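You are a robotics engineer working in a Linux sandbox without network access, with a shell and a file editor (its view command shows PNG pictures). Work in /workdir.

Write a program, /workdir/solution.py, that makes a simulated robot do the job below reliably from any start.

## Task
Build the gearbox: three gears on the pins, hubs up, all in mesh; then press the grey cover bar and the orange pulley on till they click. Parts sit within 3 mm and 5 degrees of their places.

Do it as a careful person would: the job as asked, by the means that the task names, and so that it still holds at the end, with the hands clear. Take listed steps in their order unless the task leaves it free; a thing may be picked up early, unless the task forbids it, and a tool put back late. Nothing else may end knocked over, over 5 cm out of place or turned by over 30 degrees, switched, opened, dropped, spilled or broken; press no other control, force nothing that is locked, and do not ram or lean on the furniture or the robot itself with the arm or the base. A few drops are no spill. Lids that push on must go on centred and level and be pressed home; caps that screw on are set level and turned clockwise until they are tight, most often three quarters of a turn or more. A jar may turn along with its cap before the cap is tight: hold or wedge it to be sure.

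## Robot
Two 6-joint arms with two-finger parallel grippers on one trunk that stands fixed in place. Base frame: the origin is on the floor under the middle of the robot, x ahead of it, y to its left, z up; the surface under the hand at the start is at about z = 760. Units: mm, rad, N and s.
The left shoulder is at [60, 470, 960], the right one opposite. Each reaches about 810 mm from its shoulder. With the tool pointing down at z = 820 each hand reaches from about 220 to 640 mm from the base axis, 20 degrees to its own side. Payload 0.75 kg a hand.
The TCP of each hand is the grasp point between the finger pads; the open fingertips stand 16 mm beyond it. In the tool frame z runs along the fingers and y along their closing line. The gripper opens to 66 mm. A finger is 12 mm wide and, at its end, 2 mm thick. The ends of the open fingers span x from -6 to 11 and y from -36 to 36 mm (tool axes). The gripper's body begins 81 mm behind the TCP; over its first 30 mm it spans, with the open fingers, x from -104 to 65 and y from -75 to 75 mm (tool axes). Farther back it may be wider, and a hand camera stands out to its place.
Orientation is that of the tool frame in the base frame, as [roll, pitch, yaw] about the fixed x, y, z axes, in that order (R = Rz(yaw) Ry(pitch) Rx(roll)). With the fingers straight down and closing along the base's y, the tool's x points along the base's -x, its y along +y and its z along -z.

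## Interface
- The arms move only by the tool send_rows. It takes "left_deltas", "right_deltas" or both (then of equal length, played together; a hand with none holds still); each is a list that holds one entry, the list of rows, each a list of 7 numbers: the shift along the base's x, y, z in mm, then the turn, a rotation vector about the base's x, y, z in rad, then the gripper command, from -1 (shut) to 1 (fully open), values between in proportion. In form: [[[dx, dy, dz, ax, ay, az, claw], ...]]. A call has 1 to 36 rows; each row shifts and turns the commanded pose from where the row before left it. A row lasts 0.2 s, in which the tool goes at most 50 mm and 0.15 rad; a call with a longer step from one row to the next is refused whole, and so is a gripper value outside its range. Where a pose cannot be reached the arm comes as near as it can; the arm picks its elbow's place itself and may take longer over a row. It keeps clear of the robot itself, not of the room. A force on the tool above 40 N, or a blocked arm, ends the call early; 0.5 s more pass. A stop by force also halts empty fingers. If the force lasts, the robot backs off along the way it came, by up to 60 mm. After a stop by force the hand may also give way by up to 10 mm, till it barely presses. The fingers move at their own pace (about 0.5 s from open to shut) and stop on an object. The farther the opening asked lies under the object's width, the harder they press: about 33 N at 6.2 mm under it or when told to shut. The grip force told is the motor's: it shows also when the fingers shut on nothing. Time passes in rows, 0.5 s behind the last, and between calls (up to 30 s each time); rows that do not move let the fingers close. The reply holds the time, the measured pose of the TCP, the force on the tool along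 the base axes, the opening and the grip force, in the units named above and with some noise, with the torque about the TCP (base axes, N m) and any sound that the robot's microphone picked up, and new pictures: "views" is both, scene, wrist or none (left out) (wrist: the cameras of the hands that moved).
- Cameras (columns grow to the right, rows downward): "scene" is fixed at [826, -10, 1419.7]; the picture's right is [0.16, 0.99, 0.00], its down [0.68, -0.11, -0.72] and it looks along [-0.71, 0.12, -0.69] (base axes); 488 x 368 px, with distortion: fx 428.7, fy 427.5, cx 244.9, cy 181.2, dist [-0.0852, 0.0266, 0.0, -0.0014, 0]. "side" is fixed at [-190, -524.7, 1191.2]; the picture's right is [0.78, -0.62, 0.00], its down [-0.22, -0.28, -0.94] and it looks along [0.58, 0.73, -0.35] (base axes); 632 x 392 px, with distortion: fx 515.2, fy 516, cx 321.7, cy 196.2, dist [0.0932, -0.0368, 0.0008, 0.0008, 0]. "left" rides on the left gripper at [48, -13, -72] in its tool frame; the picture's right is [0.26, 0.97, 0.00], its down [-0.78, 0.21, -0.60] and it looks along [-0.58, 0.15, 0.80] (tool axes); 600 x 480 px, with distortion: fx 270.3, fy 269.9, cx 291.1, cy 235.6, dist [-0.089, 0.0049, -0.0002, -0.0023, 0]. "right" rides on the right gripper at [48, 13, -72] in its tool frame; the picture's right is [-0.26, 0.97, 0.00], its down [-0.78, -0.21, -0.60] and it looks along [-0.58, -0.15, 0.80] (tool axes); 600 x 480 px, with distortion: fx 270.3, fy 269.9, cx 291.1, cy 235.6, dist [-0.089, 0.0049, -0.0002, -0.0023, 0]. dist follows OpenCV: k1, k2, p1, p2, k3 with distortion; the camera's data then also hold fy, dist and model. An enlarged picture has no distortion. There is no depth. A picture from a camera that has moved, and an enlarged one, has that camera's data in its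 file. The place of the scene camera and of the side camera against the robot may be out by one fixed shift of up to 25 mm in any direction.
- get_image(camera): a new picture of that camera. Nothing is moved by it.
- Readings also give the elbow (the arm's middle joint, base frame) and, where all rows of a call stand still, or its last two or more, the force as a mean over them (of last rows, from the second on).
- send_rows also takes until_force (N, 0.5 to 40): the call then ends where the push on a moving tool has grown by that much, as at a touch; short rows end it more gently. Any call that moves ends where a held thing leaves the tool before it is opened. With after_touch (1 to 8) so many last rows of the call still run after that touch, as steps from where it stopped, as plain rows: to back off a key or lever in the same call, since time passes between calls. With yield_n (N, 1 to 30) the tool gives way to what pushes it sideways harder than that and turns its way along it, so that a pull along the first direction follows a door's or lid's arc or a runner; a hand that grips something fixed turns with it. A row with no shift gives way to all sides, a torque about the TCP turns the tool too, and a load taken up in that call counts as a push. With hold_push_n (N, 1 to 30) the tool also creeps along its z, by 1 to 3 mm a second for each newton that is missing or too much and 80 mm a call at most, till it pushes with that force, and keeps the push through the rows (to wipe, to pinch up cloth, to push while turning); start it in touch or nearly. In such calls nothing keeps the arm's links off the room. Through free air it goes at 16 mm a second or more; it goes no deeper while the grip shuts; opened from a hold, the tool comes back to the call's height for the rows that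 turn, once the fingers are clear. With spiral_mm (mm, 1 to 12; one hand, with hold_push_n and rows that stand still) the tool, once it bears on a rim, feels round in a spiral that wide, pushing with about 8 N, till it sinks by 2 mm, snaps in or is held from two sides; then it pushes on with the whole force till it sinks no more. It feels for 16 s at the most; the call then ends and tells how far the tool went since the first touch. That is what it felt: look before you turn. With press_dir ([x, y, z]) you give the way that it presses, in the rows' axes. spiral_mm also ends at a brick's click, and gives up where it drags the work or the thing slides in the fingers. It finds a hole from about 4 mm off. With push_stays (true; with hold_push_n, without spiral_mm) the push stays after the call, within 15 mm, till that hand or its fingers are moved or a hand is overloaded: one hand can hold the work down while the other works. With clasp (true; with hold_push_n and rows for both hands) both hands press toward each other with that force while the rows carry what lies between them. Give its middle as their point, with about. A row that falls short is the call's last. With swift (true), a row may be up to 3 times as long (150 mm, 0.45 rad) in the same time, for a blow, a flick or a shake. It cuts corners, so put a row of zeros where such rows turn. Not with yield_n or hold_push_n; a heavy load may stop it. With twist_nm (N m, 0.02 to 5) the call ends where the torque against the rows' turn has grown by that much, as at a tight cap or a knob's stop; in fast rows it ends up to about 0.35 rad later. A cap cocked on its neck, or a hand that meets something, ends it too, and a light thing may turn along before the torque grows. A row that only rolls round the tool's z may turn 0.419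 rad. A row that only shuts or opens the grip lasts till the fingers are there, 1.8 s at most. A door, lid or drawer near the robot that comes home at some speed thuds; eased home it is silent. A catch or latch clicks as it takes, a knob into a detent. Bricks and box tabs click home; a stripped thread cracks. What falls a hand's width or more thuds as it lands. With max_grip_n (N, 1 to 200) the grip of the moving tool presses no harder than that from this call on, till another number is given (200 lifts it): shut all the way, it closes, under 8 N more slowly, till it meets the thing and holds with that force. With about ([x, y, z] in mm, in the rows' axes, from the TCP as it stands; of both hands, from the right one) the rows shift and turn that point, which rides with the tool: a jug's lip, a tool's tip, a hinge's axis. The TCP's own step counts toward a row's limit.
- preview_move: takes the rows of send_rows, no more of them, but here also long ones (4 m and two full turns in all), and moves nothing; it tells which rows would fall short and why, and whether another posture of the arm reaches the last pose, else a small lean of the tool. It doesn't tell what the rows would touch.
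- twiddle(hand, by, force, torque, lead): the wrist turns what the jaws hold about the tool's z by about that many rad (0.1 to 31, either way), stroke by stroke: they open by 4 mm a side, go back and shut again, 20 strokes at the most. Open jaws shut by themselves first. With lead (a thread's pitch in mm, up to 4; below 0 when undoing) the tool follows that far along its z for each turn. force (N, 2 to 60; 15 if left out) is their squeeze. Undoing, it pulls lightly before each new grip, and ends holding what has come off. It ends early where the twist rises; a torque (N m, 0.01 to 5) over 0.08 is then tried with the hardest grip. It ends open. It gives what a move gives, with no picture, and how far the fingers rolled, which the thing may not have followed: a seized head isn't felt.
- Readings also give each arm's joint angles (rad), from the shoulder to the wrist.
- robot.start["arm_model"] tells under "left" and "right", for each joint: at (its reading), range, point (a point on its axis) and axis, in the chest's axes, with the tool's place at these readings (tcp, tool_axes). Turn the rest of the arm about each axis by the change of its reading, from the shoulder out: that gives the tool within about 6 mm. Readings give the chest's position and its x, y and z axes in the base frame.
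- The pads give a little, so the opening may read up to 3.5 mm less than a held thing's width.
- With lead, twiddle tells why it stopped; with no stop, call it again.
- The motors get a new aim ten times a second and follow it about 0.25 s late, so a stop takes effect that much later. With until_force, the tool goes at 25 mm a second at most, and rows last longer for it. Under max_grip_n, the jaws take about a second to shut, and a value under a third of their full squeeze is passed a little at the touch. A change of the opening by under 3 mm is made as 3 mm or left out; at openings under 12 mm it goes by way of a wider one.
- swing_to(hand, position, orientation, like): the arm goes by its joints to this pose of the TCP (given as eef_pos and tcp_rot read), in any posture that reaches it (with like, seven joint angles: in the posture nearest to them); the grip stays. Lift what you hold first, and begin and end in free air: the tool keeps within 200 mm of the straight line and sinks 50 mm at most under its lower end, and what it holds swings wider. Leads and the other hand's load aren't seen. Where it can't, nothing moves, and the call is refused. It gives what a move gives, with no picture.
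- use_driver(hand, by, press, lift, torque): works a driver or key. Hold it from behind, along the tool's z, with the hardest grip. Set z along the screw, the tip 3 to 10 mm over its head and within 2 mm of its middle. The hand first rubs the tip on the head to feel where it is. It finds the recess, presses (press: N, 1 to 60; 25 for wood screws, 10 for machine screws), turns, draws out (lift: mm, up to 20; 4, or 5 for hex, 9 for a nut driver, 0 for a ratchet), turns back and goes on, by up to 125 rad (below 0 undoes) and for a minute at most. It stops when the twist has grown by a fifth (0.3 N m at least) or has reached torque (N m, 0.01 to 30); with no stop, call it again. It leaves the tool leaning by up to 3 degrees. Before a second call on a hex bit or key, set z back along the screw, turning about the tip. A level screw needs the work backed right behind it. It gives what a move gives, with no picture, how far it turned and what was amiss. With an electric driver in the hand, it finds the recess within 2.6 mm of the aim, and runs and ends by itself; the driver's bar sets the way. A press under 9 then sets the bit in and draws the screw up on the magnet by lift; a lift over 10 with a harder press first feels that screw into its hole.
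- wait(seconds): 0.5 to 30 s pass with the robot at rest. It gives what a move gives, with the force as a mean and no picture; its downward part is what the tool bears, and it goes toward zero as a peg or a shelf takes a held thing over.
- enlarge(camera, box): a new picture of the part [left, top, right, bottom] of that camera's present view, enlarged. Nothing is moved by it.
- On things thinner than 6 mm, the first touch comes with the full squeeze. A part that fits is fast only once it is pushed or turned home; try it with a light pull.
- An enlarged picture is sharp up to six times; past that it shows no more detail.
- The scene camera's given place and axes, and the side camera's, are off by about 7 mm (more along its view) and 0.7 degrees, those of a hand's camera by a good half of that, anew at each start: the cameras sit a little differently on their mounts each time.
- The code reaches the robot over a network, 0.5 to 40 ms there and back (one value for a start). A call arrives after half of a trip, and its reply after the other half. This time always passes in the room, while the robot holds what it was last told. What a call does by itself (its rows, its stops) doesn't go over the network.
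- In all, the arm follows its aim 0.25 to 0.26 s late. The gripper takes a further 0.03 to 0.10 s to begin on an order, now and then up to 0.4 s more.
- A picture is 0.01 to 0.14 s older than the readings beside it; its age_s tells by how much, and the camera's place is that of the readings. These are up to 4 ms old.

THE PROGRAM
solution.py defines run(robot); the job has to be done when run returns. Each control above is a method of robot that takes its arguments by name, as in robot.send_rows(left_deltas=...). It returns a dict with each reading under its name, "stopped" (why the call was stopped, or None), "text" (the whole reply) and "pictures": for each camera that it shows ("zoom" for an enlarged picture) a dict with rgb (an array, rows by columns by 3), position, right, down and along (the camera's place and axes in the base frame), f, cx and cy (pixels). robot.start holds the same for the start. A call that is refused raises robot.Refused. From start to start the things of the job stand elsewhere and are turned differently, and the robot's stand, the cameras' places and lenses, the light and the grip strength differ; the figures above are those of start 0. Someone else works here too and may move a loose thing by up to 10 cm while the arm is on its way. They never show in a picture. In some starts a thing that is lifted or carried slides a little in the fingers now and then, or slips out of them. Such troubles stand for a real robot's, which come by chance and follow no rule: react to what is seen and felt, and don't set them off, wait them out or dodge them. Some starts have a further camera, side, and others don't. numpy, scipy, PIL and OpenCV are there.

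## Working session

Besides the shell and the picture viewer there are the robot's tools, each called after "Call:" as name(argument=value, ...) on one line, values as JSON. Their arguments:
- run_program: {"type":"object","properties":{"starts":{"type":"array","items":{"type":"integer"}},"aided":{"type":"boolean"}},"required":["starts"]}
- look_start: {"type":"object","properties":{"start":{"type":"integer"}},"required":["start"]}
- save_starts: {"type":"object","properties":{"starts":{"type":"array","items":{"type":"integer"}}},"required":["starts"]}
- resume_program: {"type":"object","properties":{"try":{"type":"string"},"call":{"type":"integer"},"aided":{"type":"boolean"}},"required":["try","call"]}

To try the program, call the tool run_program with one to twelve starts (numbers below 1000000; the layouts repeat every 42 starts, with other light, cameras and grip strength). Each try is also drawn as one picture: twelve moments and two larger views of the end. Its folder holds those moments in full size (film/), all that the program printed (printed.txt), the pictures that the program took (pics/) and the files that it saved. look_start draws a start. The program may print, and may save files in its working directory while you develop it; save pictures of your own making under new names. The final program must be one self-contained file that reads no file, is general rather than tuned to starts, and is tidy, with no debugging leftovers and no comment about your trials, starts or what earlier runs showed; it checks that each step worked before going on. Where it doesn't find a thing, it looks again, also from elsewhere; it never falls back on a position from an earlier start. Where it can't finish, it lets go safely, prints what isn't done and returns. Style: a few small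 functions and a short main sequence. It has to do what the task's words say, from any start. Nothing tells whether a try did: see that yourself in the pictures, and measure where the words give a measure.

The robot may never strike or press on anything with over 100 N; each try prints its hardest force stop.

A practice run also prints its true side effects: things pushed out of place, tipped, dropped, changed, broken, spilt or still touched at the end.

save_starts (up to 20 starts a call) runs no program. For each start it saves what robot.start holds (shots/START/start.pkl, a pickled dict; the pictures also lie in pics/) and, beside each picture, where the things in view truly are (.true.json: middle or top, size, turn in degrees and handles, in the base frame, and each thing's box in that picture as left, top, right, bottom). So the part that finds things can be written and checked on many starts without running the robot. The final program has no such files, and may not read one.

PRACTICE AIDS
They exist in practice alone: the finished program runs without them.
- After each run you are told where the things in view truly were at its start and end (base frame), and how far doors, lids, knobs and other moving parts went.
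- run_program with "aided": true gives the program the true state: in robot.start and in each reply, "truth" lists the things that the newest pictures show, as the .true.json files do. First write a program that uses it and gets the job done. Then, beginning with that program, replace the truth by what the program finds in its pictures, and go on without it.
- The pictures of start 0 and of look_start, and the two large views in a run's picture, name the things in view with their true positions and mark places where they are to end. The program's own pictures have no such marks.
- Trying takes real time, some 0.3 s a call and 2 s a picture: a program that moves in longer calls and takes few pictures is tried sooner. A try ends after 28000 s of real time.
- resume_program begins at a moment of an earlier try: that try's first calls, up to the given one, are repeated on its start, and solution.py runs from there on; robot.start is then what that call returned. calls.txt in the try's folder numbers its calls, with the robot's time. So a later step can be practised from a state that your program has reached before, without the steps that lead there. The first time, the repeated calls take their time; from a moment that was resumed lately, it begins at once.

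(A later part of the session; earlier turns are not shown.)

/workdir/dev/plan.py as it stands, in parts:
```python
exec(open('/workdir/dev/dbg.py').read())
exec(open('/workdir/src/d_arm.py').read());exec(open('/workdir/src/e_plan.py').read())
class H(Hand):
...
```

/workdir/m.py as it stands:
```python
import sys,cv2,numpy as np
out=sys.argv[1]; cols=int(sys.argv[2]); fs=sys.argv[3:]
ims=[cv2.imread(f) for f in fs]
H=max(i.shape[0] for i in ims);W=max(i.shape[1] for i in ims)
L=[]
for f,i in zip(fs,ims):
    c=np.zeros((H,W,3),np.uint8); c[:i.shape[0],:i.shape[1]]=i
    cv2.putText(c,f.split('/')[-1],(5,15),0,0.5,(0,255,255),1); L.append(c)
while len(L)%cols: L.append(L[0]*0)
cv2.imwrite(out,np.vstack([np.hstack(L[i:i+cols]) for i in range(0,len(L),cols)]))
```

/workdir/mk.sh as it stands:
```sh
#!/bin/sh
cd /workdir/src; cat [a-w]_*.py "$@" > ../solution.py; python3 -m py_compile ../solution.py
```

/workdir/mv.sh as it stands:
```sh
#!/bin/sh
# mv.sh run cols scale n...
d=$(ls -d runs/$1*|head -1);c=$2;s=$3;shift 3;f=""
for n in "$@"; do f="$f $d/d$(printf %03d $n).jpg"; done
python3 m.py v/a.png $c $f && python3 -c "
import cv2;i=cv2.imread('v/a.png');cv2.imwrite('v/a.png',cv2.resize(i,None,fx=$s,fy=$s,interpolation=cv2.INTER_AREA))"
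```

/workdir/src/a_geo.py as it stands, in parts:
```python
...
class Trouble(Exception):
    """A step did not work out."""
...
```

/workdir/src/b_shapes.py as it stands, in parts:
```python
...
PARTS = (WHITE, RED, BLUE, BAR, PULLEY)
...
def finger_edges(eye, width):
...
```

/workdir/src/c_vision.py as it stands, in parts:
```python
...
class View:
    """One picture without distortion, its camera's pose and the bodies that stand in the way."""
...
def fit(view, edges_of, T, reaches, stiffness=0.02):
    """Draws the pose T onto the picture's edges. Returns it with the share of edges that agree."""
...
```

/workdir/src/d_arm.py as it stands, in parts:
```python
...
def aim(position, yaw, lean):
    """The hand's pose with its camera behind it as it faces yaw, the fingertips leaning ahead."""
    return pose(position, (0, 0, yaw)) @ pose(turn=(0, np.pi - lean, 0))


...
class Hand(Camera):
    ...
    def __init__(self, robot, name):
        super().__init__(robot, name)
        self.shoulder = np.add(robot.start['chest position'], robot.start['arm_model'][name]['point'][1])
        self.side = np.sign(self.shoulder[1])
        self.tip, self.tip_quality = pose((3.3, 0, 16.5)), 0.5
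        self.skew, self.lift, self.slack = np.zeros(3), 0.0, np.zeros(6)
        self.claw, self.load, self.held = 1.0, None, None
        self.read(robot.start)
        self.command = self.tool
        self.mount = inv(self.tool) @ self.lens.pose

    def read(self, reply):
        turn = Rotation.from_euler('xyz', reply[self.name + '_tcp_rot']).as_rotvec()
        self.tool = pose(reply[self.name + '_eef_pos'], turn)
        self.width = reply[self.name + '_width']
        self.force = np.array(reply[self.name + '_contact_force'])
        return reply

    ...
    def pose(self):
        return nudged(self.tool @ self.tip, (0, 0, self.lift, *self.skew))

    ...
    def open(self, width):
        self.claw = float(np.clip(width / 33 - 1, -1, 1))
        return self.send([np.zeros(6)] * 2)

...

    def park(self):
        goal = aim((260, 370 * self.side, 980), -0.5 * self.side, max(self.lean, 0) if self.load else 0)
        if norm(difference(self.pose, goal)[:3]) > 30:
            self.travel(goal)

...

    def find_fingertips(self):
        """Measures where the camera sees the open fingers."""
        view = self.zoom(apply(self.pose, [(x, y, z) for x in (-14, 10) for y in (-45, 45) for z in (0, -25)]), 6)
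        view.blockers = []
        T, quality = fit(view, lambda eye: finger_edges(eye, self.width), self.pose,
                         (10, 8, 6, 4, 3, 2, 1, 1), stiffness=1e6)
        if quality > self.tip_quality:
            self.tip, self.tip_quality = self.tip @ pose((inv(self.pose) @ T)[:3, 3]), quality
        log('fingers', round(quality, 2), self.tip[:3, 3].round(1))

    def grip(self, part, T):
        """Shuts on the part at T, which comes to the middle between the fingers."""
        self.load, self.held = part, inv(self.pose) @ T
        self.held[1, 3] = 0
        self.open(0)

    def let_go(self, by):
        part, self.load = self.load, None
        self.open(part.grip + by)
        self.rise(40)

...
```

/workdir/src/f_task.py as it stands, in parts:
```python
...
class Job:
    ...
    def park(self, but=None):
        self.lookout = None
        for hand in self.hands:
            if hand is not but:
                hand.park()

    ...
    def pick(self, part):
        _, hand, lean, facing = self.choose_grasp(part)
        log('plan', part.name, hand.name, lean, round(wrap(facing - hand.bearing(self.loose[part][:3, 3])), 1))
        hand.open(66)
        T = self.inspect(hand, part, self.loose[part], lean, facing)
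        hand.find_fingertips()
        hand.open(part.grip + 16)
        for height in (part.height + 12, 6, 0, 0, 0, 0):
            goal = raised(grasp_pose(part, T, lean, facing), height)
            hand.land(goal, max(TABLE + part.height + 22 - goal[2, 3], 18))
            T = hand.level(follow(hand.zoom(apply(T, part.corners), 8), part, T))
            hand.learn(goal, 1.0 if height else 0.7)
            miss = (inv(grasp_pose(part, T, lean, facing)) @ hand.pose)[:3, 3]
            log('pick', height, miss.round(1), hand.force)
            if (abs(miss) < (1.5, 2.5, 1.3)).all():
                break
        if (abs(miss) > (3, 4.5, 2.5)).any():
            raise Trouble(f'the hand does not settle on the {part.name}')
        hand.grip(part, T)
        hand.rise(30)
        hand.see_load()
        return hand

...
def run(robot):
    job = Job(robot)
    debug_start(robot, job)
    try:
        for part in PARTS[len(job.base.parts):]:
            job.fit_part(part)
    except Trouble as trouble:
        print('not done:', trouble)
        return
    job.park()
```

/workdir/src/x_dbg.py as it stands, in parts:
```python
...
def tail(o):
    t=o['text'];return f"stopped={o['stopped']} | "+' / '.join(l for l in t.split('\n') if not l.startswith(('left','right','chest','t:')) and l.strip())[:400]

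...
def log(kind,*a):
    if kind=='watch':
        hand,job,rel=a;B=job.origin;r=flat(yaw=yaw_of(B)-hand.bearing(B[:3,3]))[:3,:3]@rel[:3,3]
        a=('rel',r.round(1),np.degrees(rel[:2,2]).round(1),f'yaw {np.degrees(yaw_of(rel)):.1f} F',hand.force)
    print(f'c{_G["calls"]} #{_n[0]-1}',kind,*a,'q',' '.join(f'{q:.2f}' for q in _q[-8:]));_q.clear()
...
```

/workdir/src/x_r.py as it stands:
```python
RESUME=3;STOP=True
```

View /workdir/v/a.png

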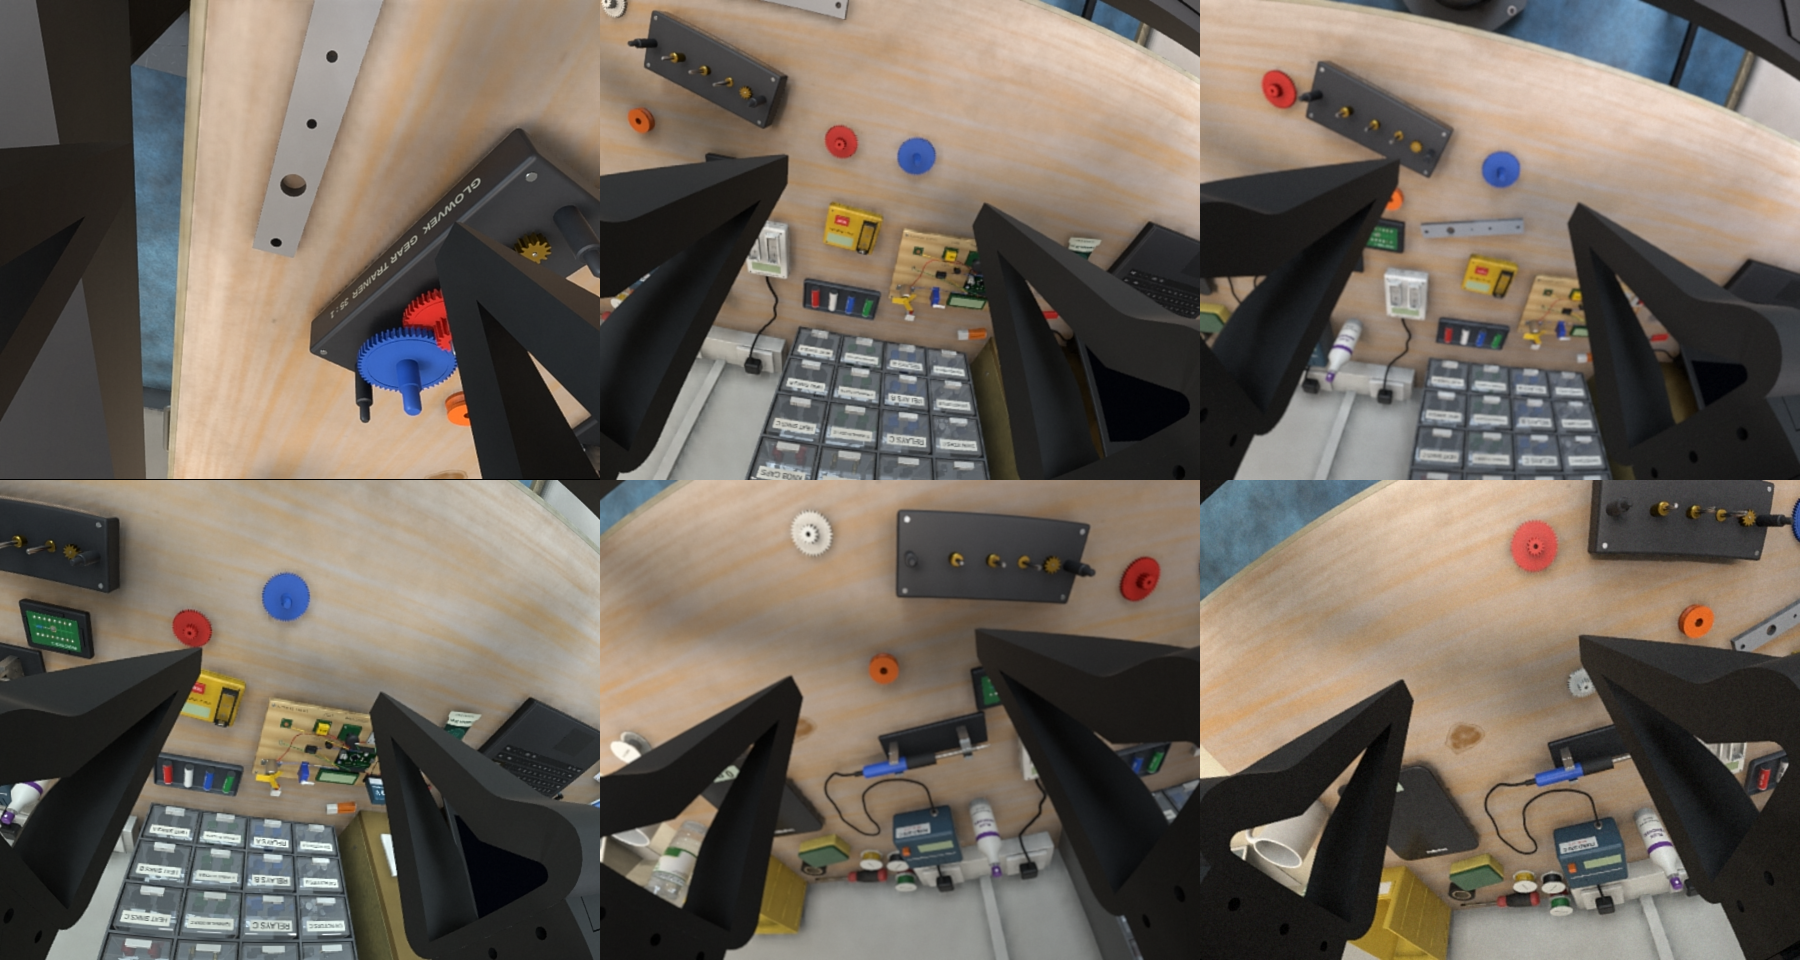

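```bash
cd /workdir && cat > dev/t7.py <<'E'
exec(open('/workdir/dev/dbg.py').read())
R=[]
for s in range(40):
    st=pickle.load(open(f'shots/{s}/start.pkl','rb'));row=''
    for h in('left','right'):
        v=View(st['pictures'][h]);tool=pose(st[h+'_eef_pos'],Rotation.from_euler('xyz',st[h+'_tcp_rot']).as_rotvec());w=st[h+'_width']
        res=[]
        for o in [(0,0,0)]+list(itertools.product((-5,5),(0,),(-6,6))):
            T,q=fit(v,lambda eye:finger_edges(eye,w),tool@pose(np.add((3.3,0,16.5),o)),(10,8,6,4,3,2,1,1),stiffness=1e6)
            res.append((q,(inv(tool)@T)[:3,3]))
        b=max(res,key=lambda r:r[0]);R.append(b[1]);row+=f'{res[0][0]:.2f} best {b[0]:.2f} {b[1].round(1)}'.ljust(40)
    print(s,row)
print(np.mean(R,0),np.std(R,0))
E
python3 dev/t7.py
```

```text
0 0.80 best 0.81 [ 7.9 -3.6  8.8]         0.90 best 0.92 [ 8.  -0.6 13.7]         
1 0.50 best 0.82 [ 9.3 -2.7 15.8]         0.77 best 0.77 [ 1.6 -1.5 22.9]         
2 0.66 best 0.67 [-1.6 -0.9 23.6]         0.66 best 0.67 [-1.  -0.8 19.1]         
3 0.91 best 0.97 [ 3.4 -1.5 16.3]         0.99 best 0.99 [ 4.5  1.3 17.4]         
4 0.88 best 0.89 [ 9.  -0.1 15.6]         0.69 best 0.70 [ 6.2 -2.8 19. ]         
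5 0.95 best 0.95 [-1.8 -4.  18.3]         0.92 best 0.92 [ 5.3  2.8 15.8]         
6 1.00 best 1.00 [ 0.5  4.1 23.2]         0.74 best 0.74 [ 4.2  3.7 13.8]         
7 0.93 best 0.94 [ 0.6 -0.8 14.4]         0.76 best 0.76 [ 4.1  0.7 14.9]         
8 0.76 best 0.77 [ 5.9  3.9 21.1]         0.83 best 0.86 [-0.1 -1.5 15.4]         
9 0.86 best 0.86 [ 0.1 -1.4 21.5]         0.00 best 0.59 [-11.8   1.7  41.2]      
10 0.88 best 0.88 [-0.4 -1.9  7.9]         0.75 best 0.75 [-0.6 -0.  13.8]         
11 0.88 best 0.88 [ 1.2  0.3 22. ]         0.75 best 0.76 [ 4.7 -3.2 13.8]         
12 0.83 best 0.83 [ 4.1  3.9 12.7]         0.88 best 0.89 [ 4.6 -1.9 24.3]         
13 0.86 best 0.86 [ 6.1 -2.6 16.7]         0.86 best 0.86 [ 0.7  2.9 21.3]         
14 0.94 best 0.95 [ 2.7 -0.9 22.1]         0.95 best 0.95 [ 3.4  2.2 16.8]         
15 0.97 best 0.97 [ 8.1 -0.2  6.8]         0.89 best 0.89 [ 2.3 -6.  17.6]         
16 0.84 best 0.84 [ 4.7  2.9 18.3]         0.80 best 0.80 [ 8.1  2.5 14.7]         
17 0.93 best 0.93 [ 3.3  0.1 16.3]         0.70 best 0.70 [ 3.7  0.9 14.1]         
18 0.93 best 0.93 [ 4.1  1.  15.9]         0.94 best 0.94 [-0.5  1.5 25. ]         
19 0.80 best 0.80 [ 5.8  6.3 17.8]         0.84 best 0.84 [ 7.3 -6.6 14.6]         
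20 0.97 best 0.97 [ 4.2 -2.4 10.8]         0.84 best 0.84 [10.2 -0.4 16.7]         
21 0.80 best 0.82 [ 8.9  0.1 11. ]         0.83 best 0.86 [ 6.4 -3.5 12.7]         
22 0.75 best 0.76 [ 8.7 -2.1 15.2]         0.68 best 0.68 [ 2.4  2.6 19.1]         
23 0.98 best 0.98 [ 4.   1.6 13.3]         0.65 best 0.65 [ 1.7 -3.2 17.9]         
24 0.95 best 0.95 [ 1.  -1.4 21.3]         0.93 best 0.93 [6.8 2.4 9.2]            
25 0.95 best 0.97 [ 1.9  0.8 22.4]         0.70 best 0.73 [ 7.4 -1.9  6.7]         
26 1.00 best 1.00 [ 2.5  0.8 13.7]         0.69 best 0.70 [ 2.8 -3.2 15.7]         
27 0.78 best 0.78 [ 4.6  1.  10.8]         0.93 best 0.93 [ 0.3  1.5 12.4]         
28 0.95 best 0.99 [ 1.8 -1.4 18.2]         0.97 best 0.99 [ 1.6  2.4 21.3]         
29 0.91 best 0.92 [ 2.7 -4.5 20.2]         0.75 best 0.75 [ 3.7 -2.5 21.4]         
30 0.88 best 0.88 [-1.6 -1.7 20.8]         0.99 best 0.99 [12.7  2.8  7.5]         
31 0.91 best 0.93 [10.1  4.6 11.1]         0.94 best 0.94 [6.2 0.6 9.3]            
32 0.98 best 0.98 [11.  -0.6 12. ]         0.92 best 0.92 [ 2.1 -2.8 18. ]         
33 0.90 best 0.90 [ 6.7 -3.2 13. ]         0.81 best 0.82 [ 0.2 -0.6 19.4]         
34 0.93 best 0.95 [-3.   5.9 24.6]         0.76 best 0.76 [ 0.2  4.1 13.3]         
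35 0.94 best 0.95 [ 6.1 -0.9 14.7]         0.92 best 0.92 [10.8 -3.9 10.6]         
36 0.90 best 0.91 [ 8.5 -0.5  9.1]         0.94 best 0.95 [ 4.6 -0.6 14.9]         
37 0.86 best 0.86 [ 0.9 -0.5 18.3]         0.73 best 0.73 [ 6.8 -3.8 19.5]         
38 0.99 best 1.00 [ 1.9 -0.5 22.1]         0.94 best 0.94 [ 1.5  0.1 18.2]         
39 0.94 best 0.94 [ 2.9  1.  20. ]         0.81 best 0.81 [-3.8 -1.5 21.8]         
[ 3.7  -0.23 16.66] [3.93 2.6  5.28]
```

```bash
cd /workdir && python3 - <<'E'
p='src/d_arm.py';s=open(p).read()
old=s[s.index("    def find_fingertips(self):"):s.index("    def grip(self")]
new='''    def find_fingertips(self):
        """Measures where the camera sees the open fingers, against more backgrounds if need be."""
        self.open(66)
        brightest = 0
        for y in (370, 290, 450, 210):
            self.park(y)
            view = self.view()
            view.image = brightest = np.maximum(brightest, view.image)
            view.blockers = []
            starts = [self.pose @ pose((x, 0, z)) for x, z in itertools.product((0, -5, 5), (0, -7, 7))]
            fits = [fit(view, lambda eye: finger_edges(eye, self.width), T, (8, 6, 4, 3, 2, 1, 1), 1e6) for T in starts]
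            T, quality = max(fits, key=lambda result: result[1])
            if quality > 0.85:
                break
        if quality < 0.6:
            raise Trouble(f'the {self.name} camera does not show the fingers')
        self.tip = self.tip @ pose((inv(self.pose) @ T)[:3, 3])
        log('fingers', y, round(quality, 2), self.tip[:3, 3].round(1))

'''
s=s.replace(old,new)
s=s.replace("self.tip, self.tip_quality = pose((3.3, 0, 16.5)), 0.5","self.tip = pose((3.5, 0, 16.5))")
s=s.replace("""    def park(self):
        goal = aim((260, 370 * self.side, 980)""","""    def park(self, y=370):
        goal = aim((260, y * self.side, 980)""")
open(p,'w').write(s)
p='src/f_task.py';s=open(p).read()
s=s.replace("        hand.find_fingertips()\n","")
s=s.replace("""    try:
        for part in PARTS[""","""    try:
        for hand in job.hands:
            hand.find_fingertips()
        for part in PARTS[""")
open(p,'w').write(s)
E
./mk.sh x_dbg.py x_r.py
```

```text
(no output)
```

Call:
resume_program(try="018_start0", call=229, aided=true)

```text
start 0: the program ran to its end; ended at 469 s after 180 calls; force stops 1, the hardest at 40 N; side effects: none; picture: runs/020_start0/film.png
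truly, at the start (base frame, mm): gearbox base middle [349.0, 6.0, 794.0], turned -108.0 degrees; white gear middle [283.0, -140.0, 768.0], turned 37.0 degrees; red gear middle [411.0, 170.0, 768.0], turned 39.0 degrees; blue gear middle [408.0, 276.0, 776.0], turned 179.0 degrees; cover bar middle [255.0, 77.0, 764.0], turned -92.0 degrees; pulley middle [433.0, -122.0, 766.0], turned 89.0 degrees; green practice board middle [495.0, 15.0, 774.0], turned -90.0 degrees; steel board holder middle [495.0, 15.0, 767.0], turned -90.0 degrees; soldering iron middle [561.0, -105.0, 799.0], turned -90.0 degrees; soldering iron rest middle [560.0, -90.0, 783.0], turned -90.0 degrees; tester contact spring middle [521.0, 232.0, 785.0], slid to -0.0 (shut 0.0, open 2.0); first bay contact spring middle [576.0, 80.0, 791.0], slid to -0.0 (shut 0.0, open 2.0); test button middle [526.0, 188.0, 780.0], slid to -0.0 (shut 0.0, open 2.0); yellow battery tester middle [545.0, 205.0, 774.0], turned -94.0 degrees; white battery charger middle [620.0, 65.0, 777.0], turned -88.0 degrees; yellow bell button middle [552.0, 373.0, 779.0], slid to -0.0 (shut 0.0, open 2.0)
truly, at the end (base frame, mm): gearbox base middle [346.0, 8.0, 794.0], turned -111.0 degrees; white gear middle [355.0, 34.0, 800.0], turned 16.0 degrees; red gear middle [345.0, 7.0, 807.0], turned 17.0 degrees; blue gear middle [334.0, -24.0, 823.0], turned 146.0 degrees; cover bar middle [346.0, 8.0, 822.0], turned -111.0 degrees; pulley middle [334.0, -24.0, 832.0], turned 102.0 degrees; empty white reel middle [435.0, -545.0, 772.0], turned -70.0 degrees; tester contact spring middle [521.0, 232.0, 785.0], slid to -0.0 (shut 0.0, open 2.0); servo dial middle [552.0, 420.0, 790.0], turned to 0.0 degrees (shut 0.0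, open 180.0); yellow bell button middle [552.0, 373.0, 779.0], slid to -0.0 (shut 0.0, open 2.0); motor switch middle [543.0, 469.0, 782.0], slid to 0.0 (shut 0.0, open 12.0); board power switch middle [541.0, 507.0, 782.0], slid to 0.0 (shut 0.0, open 12.0); test button middle [526.0, 188.0, 780.0], slid to -0.0 (shut 0.0, open 2.0); yellow battery tester middle [545.0, 205.0, 774.0], turned -94.0 degrees; kitchen scale middle [610.0, -420.0, 769.0], turned -90.0 degrees; experiment board middle [600.0, 410.0, 780.0], turned -87.0 degrees
truly, parts that move: tester contact spring slides from 0 (shut) to 2 (open) mm: -0 at the start, -0 to -0 on the way, -0 at the end; first bay contact spring slides from 0 (shut) to 2 (open) mm: -0 at the start, -0 to -0 on the way, -0 at the end; test button slides from 0 (shut) to 2 (open) mm: -0 at the start, -0 to -0 on the way, -0 at the end; yellow bell button slides from 0 (shut) to 2 (open) mm: -0 at the start, -0 to -0 on the way, -0 at the end; servo dial turns from 0 (shut) to 180 (open) degrees: 0 at the start, 0 to 0 on the way, 0 at the end; motor switch slides from 0 (shut) to 12 (open) mm: 0 at the start, 0 to 0 on the way, 0 at the end; board power switch slides from 0 (shut) to 12 (open) mm: 0 at the start, 0 to 0 on the way, 0 at the end; top desk drawer slides from 0 (shut) to 360 (open) mm: 0 at the start, 0 to 0 on the way, 0 at the end
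.92
c137 #79 press stopped=None |  [] q 
c139 #81 watch rel [-0.  -0.4  2.2] [-0.6  0.3] yaw 123.0 F [0.6 3.3 6.4] q 0.96 0.85
c140 #81 press stopped=None |  [] q 
c142 #83 watch rel [ 0.1 -0.3  2. ] [-0.5  0. ] yaw 123.0 F [-1.3 -2.3  7.3] q 0.97 0.91
c143 #83 press stopped=None |  [] q 
c145 #85 watch rel [ 1.  -0.2  1.8] [-0.2 -0.1] yaw 123.0 F [ 1.5  2.  11.5] q 0.96 0.91
c146 #85 press stopped=None |  [] q 
c148 #87 watch rel [ 1.1 -0.2  1.9] [-0.2 -0. ] yaw 123.0 F [-1.8 -3.3 13.8] q 0.95 0.88
c149 #87 press stopped=None |  [] q 
c151 #89 watch rel [ 1.2 -0.2  1.8] [-0.1  0. ] yaw 123.0 F [-2.7 -5.4 16.1] q 0.94 0.92
c152 stopped=None | heard: snap
c152 #89 press stopped=None | heard: snap [] q 
c154 #91 watch rel [ 0.9 -0.1  0.9] [-0.2  0.1] yaw 123.0 F [-0.6 -0.9 18.9] q 0.96 0.93
c155 #91 press stopped=None |  [] q 
c157 #93 watch rel [ 1.  -0.2  0.9] [-0.2  0.3] yaw 123.0 F [-2.1 -3.8 21.7] q 0.96 0.93
c158 #93 press stopped=None |  [] q 
c160 #95 watch rel [ 1.1 -0.4  1. ] [-0.3  0.7] yaw 123.0 F [-2.9 -4.8 23.3] q 0.95 0.92
c161 #95 press stopped=None |  [] q 
c163 #97 watch rel [ 1.1 -0.4  1. ] [-0.4  0.7] yaw 123.0 F [-6.8 -8.4 25. ] q 0.95 0.91
c164 #97 press stopped=None |  [] q 
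c166 #99 watch rel [ 1.6 -0.5 -0.1] [-0.3  0.9] yaw 123.1 F [-5.7 -9.7 25.7] q 0.93 0.87
c167 #99 press stopped=None |  [] q 
c169 #101 watch rel [ 1.  -0.2  0.9] [-0.2  0.6] yaw 123.1 F [-3.9 -5.4 24.1] q 0.95 0.90
c170 stopped=stopped in row 1 (right hand): the force on the tool passed its limit at 40 N (the readings are from after the stop); the commanded pose is now the measured one | stops so far: 1, the hardest at 40 N / stopped in row 1 (right hand): the force on the tool passed its limit at 40 N (the readings are from after the stop); the commanded pose is now the measured one
c170 #101 STOP stopped=stopped in row 1 (right hand): the force on the tool passed its limit at 40 N (the readings are from after the stop); the commanded pose is now the measured one | stops so far: 1, the hardest at 40 N / stopped in row 1 (right hand): the force on the tool passed its limit at 40 N (the readings are from after the stop); the commanded pose is now the measured one q 
c171 stopped=None | stops so far: 1, the hardest at 40 N
c172 stopped=None | stops so far: 1, the hardest at 40 N
c173 stopped=None | stops so far: 1, the hardest at 40 N
c176 #103 placed pulley [ 0.03 -0.14  1.52] [ 0.78  0.55 -0.01] q 0.93 0.83
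c177 stopped=None | stops so far: 1, the hardest at 40 N
```

```bash
cd /workdir && head -75 runs/020_start0/printed.txt | grep -v 'press stopped=None |  \[' | cut -c1-200
```

```text
c2 #-1 fingers 370 0.97 [ 7.6 -3.4  8.9] q 
c4 #-1 fingers 370 1.0 [ 7.6 -0.6 13.8] q 
c18 #4 plan cover bar left 0.1 -0.5 q 0.90 0.81 0.91 1.00 0.99
c25 #6 pick 20.0 [  3.2   0.9 -21.6] [-0.7  1.   1.7] q 0.97 0.94
c27 #7 pick 6 [-2.  -0.9 -7.4] [ 0.2 -0.5  2.8] q 0.91
c29 #8 pick 0 [1.2 0.7 1.2] [ 0.7 -0.3  3.5] q 0.96
c42 #14 watch rel [-4.2 -1.2 35.1] [-0.3 -0.1] yaw -1.0 F [-3.5  5.   0.1] q 0.94 0.85 0.70 0.93 0.92 0.74
c45 #17 watch rel [-0.2  0.8 31.1] [-0.2  0.6] yaw 0.0 F [-0.5  2.3  1.2] q 0.97 0.93 0.75
c48 #20 watch rel [ 1.1  1.4 27.2] [-0.  -0.3] yaw 0.0 F [ 1.1 -0.3  1.7] q 0.97 0.95 0.74
c51 #23 watch rel [-0.1 -0.8  8.3] [-0.1 -0.1] yaw 0.1 F [ 3.2 -2.6  9.4] q 0.90 0.91 0.81
c55 #26 watch rel [1.2 0.4 6.8] [-3.1  0.2] yaw 1.4 F [-2.6  4.1  5.6] q 0.90 0.86 0.82
c58 #29 watch rel [1.2 0.4 6.7] [-3.2  0.1] yaw 1.4 F [-2.5  5.6  7.1] q 0.88 0.86 0.85
c61 #32 watch rel [1.2 0.5 6.4] [-3.7  0.1] yaw 1.3 F [-0.2  2.7 12.9] q 0.89 0.86 0.83
c64 #35 watch rel [1.2 0.5 6.3] [-3.8 -0. ] yaw 1.4 F [ 1.2  1.3 16.8] q 0.89 0.86 0.86
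c67 #38 watch rel [1.2 0.5 6.3] [-3.8  0. ] yaw 1.4 F [-4.9  9.3 17.6] q 0.90 0.86 0.83
c70 #41 watch rel [1.2 0.5 6.3] [-3.9 -0.2] yaw 1.4 F [-2.7  4.2 21.5] q 0.87 0.88 0.81
c73 #44 watch rel [1.2 0.4 6.2] [-4.  -0.3] yaw 1.4 F [-4.7  9.  23.2] q 0.90 0.85 0.82
c76 #47 watch rel [1.1 0.4 6.2] [-4.  -0.2] yaw 1.4 F [-5.3 10.1 25.2] q 0.90 0.87 0.86
c79 #50 watch rel [1.1 0.4 6.1] [-4.  0.] yaw 1.5 F [-6.5 11.3 29. ] q 0.89 0.84 0.82
c82 #53 watch rel [1.1 0.4 6.1] [-4.   0.3] yaw 1.5 F [-7.7 12.7 31.1] q 0.89 0.84 0.84
c89 #55 placed cover bar [0.03 0.11 1.03] [0.62 0.18 0.12] q 0.97 0.91
c99 #60 plan pulley right 0.0 0.0 q 0.38 0.08 0.14 0.93 0.98
c106 #62 pick 24.0 [  1.9   2.8 -19.5] [-1.2 -0.7  1.8] q 0.93 0.78
c108 #63 pick 6 [-1.8  1.4 -9. ] [0.4 0.9 2. ] q 0.85
c110 #64 pick 0 [ 1.4 -1.2  0.7] [-1.6 -0.7  5.7] q 0.93
c120 #69 watch rel [ 6.7 -2.1 22.9] [-2.   1.5] yaw 122.6 F [ 6.3  8.9 -0.3] q 0.99 0.09 0.86 0.97 0.93
c123 #71 watch rel [ 0.4 -0.1 26.4] [0.  0.9] yaw 123.1 F [0.6 1.7 2. ] q 0.96 0.92
c126 #73 watch rel [ 0.2 -1.  18.8] [0.  0.7] yaw 122.8 F [1.3 2.  1.4] q 0.98 0.97
c129 #75 watch rel [ 0.5  0.3 13.7] [ 0.3 -0.5] yaw 123.3 F [ 1.4  4.3 11.5] q 0.98 0.91
c133 #77 watch rel [-0.5 -0.2  6.2] [-0.7 -0.1] yaw 123.0 F [1.3 1.9 2.4] q 0.97 0.90
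c136 #79 watch rel [-0.3 -0.6  3.5] [-0.8  0.4] yaw 123.0 F [-1.  -1.1  2. ] q 0.97 0.92
c139 #81 watch rel [-0.  -0.4  2.2] [-0.6  0.3] yaw 123.0 F [0.6 3.3 6.4] q 0.96 0.85
c142 #83 watch rel [ 0.1 -0.3  2. ] [-0.5  0. ] yaw 123.0 F [-1.3 -2.3  7.3] q 0.97 0.91
c145 #85 watch rel [ 1.  -0.2  1.8] [-0.2 -0.1] yaw 123.0 F [ 1.5  2.  11.5] q 0.96 0.91
c148 #87 watch rel [ 1.1 -0.2  1.9] [-0.2 -0. ] yaw 123.0 F [-1.8 -3.3 13.8] q 0.95 0.88
c151 #89 watch rel [ 1.2 -0.2  1.8] [-0.1  0. ] yaw 123.0 F [-2.7 -5.4 16.1] q 0.94 0.92
c152 stopped=None | heard: snap
c152 #89 press stopped=None | heard: snap [] q 
c154 #91 watch rel [ 0.9 -0.1  0.9] [-0.2  0.1] yaw 123.0 F [-0.6 -0.9 18.9] q 0.96 0.93
c157 #93 watch rel [ 1.  -0.2  0.9] [-0.2  0.3] yaw 123.0 F [-2.1 -3.8 21.7] q 0.96 0.93
c160 #95 watch rel [ 1.1 -0.4  1. ] [-0.3  0.7] yaw 123.0 F [-2.9 -4.8 23.3] q 0.95 0.92
c163 #97 watch rel [ 1.1 -0.4  1. ] [-0.4  0.7] yaw 123.0 F [-6.8 -8.4 25. ] q 0.95 0.91
c166 #99 watch rel [ 1.6 -0.5 -0.1] [-0.3  0.9] yaw 123.1 F [-5.7 -9.7 25.7] q 0.93 0.87
c169 #101 watch rel [ 1.  -0.2  0.9] [-0.2  0.6] yaw 123.1 F [-3.9 -5.4 24.1] q 0.95 0.90
c170 stopped=stopped in row 1 (right hand): the force on the tool passed its limit at 40 N (the readings are from after the stop); the commanded pose is now the measured one | stops so far: 1, the har
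c170 #101 STOP stopped=stopped in row 1 (right hand): the force on the tool passed its limit at 40 N (the readings are from after the stop); the commanded pose is now the measured one | stops so far: 
c171 stopped=None | stops so far: 1, the hardest at 40 N
c172 stopped=None | stops so far: 1, the hardest at 40 N
c173 stopped=None | stops so far: 1, the hardest at 40 N
c176 #103 placed pulley [ 0.03 -0.14  1.52] [ 0.78  0.55 -0.01] q 0.93 0.83
c177 stopped=None | stops so far: 1, the hardest at 40 N
```

View /workdir/runs/020_start0/film.png

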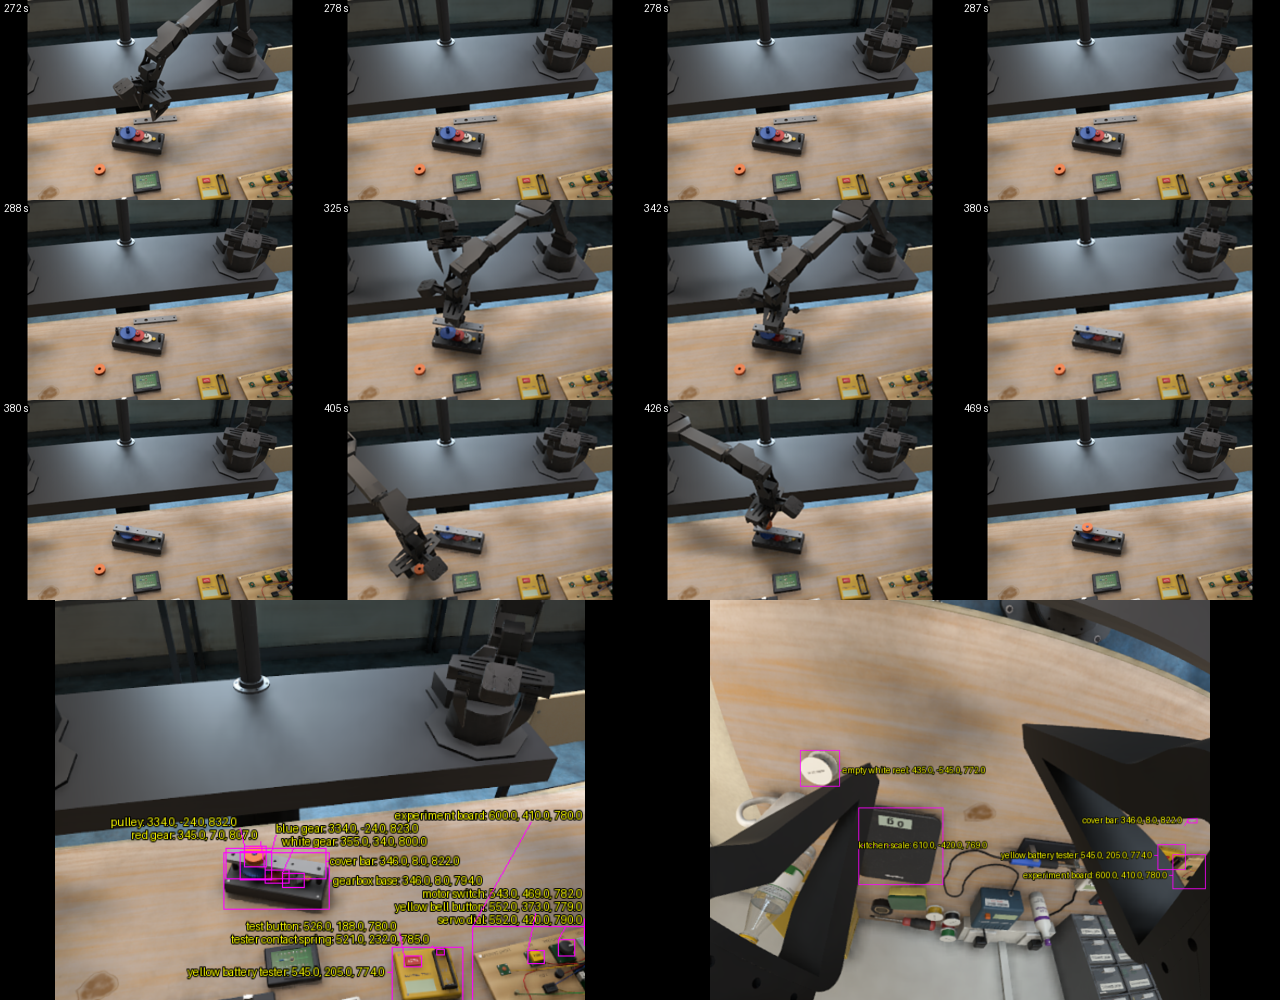

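```bash
cd /workdir && sed -n '228,240p;312,330p' runs/020_start0/calls.txt | tr '\n' ';'; ./mv.sh 020 3 1 20 22 23 26 54 55
```

```text
228 272.2 s enlarge;229 275.8 s send_rows;230 275.9 s get_image;231 275.9 s get_image;232 276.0 s get_image;233 277.0 s send_rows;234 277.0 s get_image;235 278.1 s send_rows;236 278.1 s get_image;237 278.3 s get_image;238 278.4 s get_image;239 278.6 s enlarge;240 282.5 s send_rows;312 363.6 s send_rows;313 363.6 s enlarge;314 363.7 s enlarge;315 365.0 s send_rows;316 366.7 s send_rows;317 367.9 s send_rows;318 370.4 s send_rows;319 370.5 s get_image;320 370.7 s enlarge;321 371.1 s enlarge;322 375.3 s send_rows;323 380.0 s send_rows;324 380.1 s get_image;325 380.1 s get_image;326 380.4 s enlarge;327 380.7 s enlarge;328 381.1 s enlarge;329 381.4 s enlarge;330 381.8 s get_image;
```

View /workdir/v/a.png

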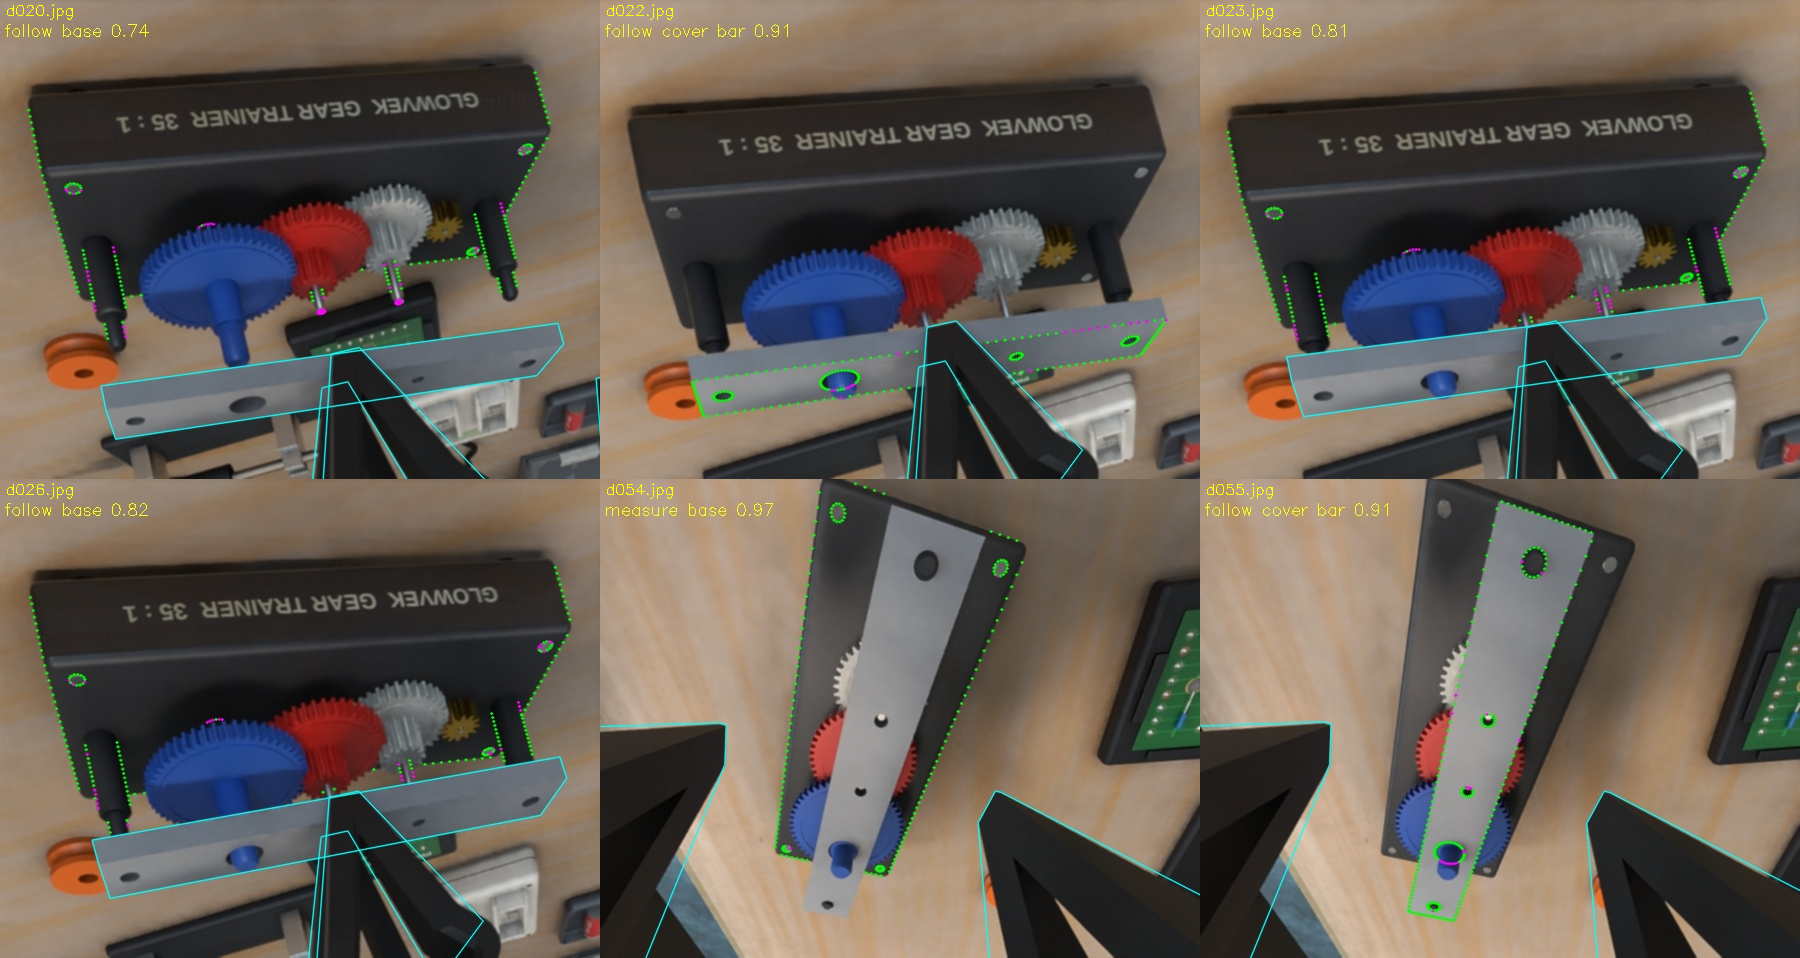

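```bash
cd /workdir && cat > src/x_exp6.py <<'E'
def run(robot):
    def tr(o):
        o=robot.get_image(camera='scene');return [(t['name'][:5],t['centre'],t['yaw'],t['tilt']) for t in o['truth'] if t['name'] in('cover bar','gearbox base','blue gear')]
    print(tr(0),robot.start.get('left_eef_pos'))
    z=[0,0,0,0,0,0,-1]
    o=robot.send_rows(left_deltas=[[z]*3],hold_push_n=10,spiral_mm=3,press_dir=[0,0,-1])
    print(o['t'],tail(o),o['left_eef_pos'],o['left_contact_force'],tr(0));print({k:v for k,v in o.items() if not k.startswith(('left','right','chest','text','truth'))})
    for f in (14,18,22,26,30):
        o=robot.send_rows(left_deltas=[[z]*8],hold_push_n=f,press_dir=[0,0,-1])
        print(f,o['t'],tail(o),o['left_eef_pos'],o['left_contact_force'],tr(0))
    print({k:v for k,v in o.items() if not k.startswith(('left','right','chest','text','truth'))})
E
./mk.sh x_dbg.py x_exp6.py
```

```text
(no output)
```

Call:
resume_program(try="020_start0", call=281, aided=true)

```text
start 0: the program ran to its end; ended at 356 s after 13 calls; force stops 0; side effects: gear cover is still touched; picture: runs/021_start0/film.png
truly, at the start (base frame, mm): gearbox base middle [349.0, 6.0, 794.0], turned -108.0 degrees; white gear middle [283.0, -140.0, 768.0], turned 37.0 degrees; red gear middle [411.0, 170.0, 768.0], turned 39.0 degrees; blue gear middle [408.0, 276.0, 776.0], turned 179.0 degrees; cover bar middle [255.0, 77.0, 764.0], turned -92.0 degrees; pulley middle [433.0, -122.0, 766.0], turned 89.0 degrees; green practice board middle [495.0, 15.0, 774.0], turned -90.0 degrees; steel board holder middle [495.0, 15.0, 767.0], turned -90.0 degrees; soldering iron middle [561.0, -105.0, 799.0], turned -90.0 degrees; soldering iron rest middle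 [560.0, -90.0, 783.0], turned -90.0 degrees; tester contact spring middle [521.0, 232.0, 785.0], slid to -0.0 (shut 0.0, open 2.0); first bay contact spring middle [576.0, 80.0, 791.0], slid to -0.0 (shut 0.0, open 2.0); test button middle [526.0, 188.0, 780.0], slid to -0.0 (shut 0.0, open 2.0); yellow battery tester middle [545.0, 205.0, 774.0], turned -94.0 degrees; white battery charger middle [620.0, 65.0, 777.0], turned -88.0 degrees; yellow bell button middle [552.0, 373.0, 779.0], slid to -0.0 (shut 0.0, open 2.0)
truly, at the end (base frame, mm): gearbox base middle [348.0, 7.0, 794.0], turned -109.0 degrees; white gear middle [357.0, 33.0, 800.0], turned 17.0 degrees; red gear middle [347.0, 6.0, 807.0], turned 14.0 degrees; blue gear middle [336.0, -25.0, 822.0], turned 144.0 degrees; cover bar middle [348.0, 7.0, 821.0], turned -109.0 degrees; pulley middle [433.0, -122.0, 766.0], turned 89.0 degrees; green practice board middle [495.0, 15.0, 774.0], turned -90.0 degrees; steel board holder middle [495.0, 15.0, 767.0], turned -90.0 degrees; soldering iron rest middle [560.0, -90.0, 783.0], turned -90.0 degrees; first bay contact spring middle [576.0, 80.0, 791.0], slid to -0.0 (shut 0.0, open 2.0); soldering iron middle [561.0, -105.0, 799.0], turned -90.0 degrees; test button middle [526.0, 188.0, 780.0], slid to -0.0 (shut 0.0, open 2.0); white battery charger middle [620.0, 65.0, 777.0], turned -88.0 degrees; yellow battery tester middle [545.0, 205.0, 774.0], turned -94.0 degrees; tester contact spring middle [521.0, 232.0, 785.0], slid to -0.0 (shut 0.0, open 2.0); flux remover spray bottle middle [745.0, -45.0, 816.0], turned -90.0 degrees
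truly, parts that move: tester contact spring slides from 0 (shut) to 2 (open) mm: -0 at the start, -0 to -0 on the way, -0 at the end; first bay contact spring slides from 0 (shut) to 2 (open) mm: -0 at the start, -0 to -0 on the way, -0 at the end; test button slides from 0 (shut) to 2 (open) mm: -0 at the start, -0 to -0 on the way, -0 at the end; yellow bell button slides from 0 (shut) to 2 (open) mm: -0 at the start, -0 to -0 on the way, -0 at the end; servo dial turns from 0 (shut) to 180 (open) degrees: 0 at the start, 0 to 0 on the way, 0 at the end; motor switch slides from 0 (shut) to 12 (open) mm: 0 at the start, 0 to 0 on the way, 0 at the end; board power switch slides from 0 (shut) to 12 (open) mm: 0 at the start, 0 to 0 on the way, 0 at the end; top desk drawer slides from 0 (shut) to 360 (open) mm: 0 at the start, 0 to 0 on the way, 0 at the end
[('gearb', [347.0, 7.0, 794.0], -110.0, 0), ('blue ', [336.0, -24.0, 822.0], 144.0, 0), ('cover', [347.0, 7.0, 830.0], -109.0, 0)] [348.5, 7.9, 840.5]
345.4 stopped=stopped in row 3 (left hand): it sank and bears again, or is held from two sides; the commanded pose is now the measured one | the left tool went since the first touch: [0.2, 0.1, -7.5] / stopped in row 3 (left hand): it sank and bears again, or is held from two sides; the commanded pose is now the measured one [348.7, 8.1, 832.6] [-2.1, 2.7, 1.2] [('gearb', [347.0, 7.0, 794.0], -110.0, 0), ('blue ', [336.0, -24.0, 822.0], 144.0, 0), ('cover', [347.0, 7.0, 822.0], -109.0, 0)]
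{'stopped': 'stopped in row 3 (left hand): it sank and bears again, or is held from two sides; the commanded pose is now the measured one', 't': 345.4, 'the left tool went since the first touch': [0.2, 0.1, -7.5], 'stopped in row 3 (left hand)': 'it sank and bears again, or is held from two sides; the commanded pose is now the measured one', 'pictures': {}}
14 347.6 stopped=None |  [349.0, 7.9, 832.4] [-3.4, 5.9, 15.0] [('gearb', [347.0, 7.0, 794.0], -110.0, 0), ('blue ', [336.0, -24.0, 822.0], 144.0, 0), ('cover', [347.0, 7.0, 822.0], -109.0, 0)]
18 349.8 stopped=None |  [349.1, 7.8, 832.4] [-2.8, 6.4, 19.0] [('gearb', [347.0, 7.0, 794.0], -109.0, 0), ('blue ', [336.0, -24.0, 822.0], 144.0, 0), ('cover', [347.0, 7.0, 822.0], -109.0, 0)]
22 352.0 stopped=None |  [349.1, 7.7, 832.4] [-4.9, 7.7, 23.2] [('gearb', [347.0, 7.0, 794.0], -109.0, 0), ('blue ', [336.0, -25.0, 822.0], 144.0, 0), ('cover', [347.0, 7.0, 822.0], -109.0, 0)]
26 354.2 stopped=None |  [349.1, 7.6, 832.5] [-5.8, 10.5, 27.7] [('gearb', [347.0, 7.0, 794.0], -109.0, 0), ('blue ', [336.0, -25.0, 822.0], 145.0, 0), ('cover', [348.0, 7.0, 822.0], -109.0, 0)]
30 356.4 stopped=None | heard: snap [349.0, 7.5, 831.4] [-7.4, 12.2, 32.0] [('gearb', [348.0, 7.0, 794.0], -109.0, 0), ('blue ', [336.0, -25.0, 822.0], 144.0, 0), ('cover', [348.0, 7.0, 821.0], -109.0, 0)]
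{'stopped': None, 't': 356.4, 'heard': 'snap', 'pictures': {}}
```

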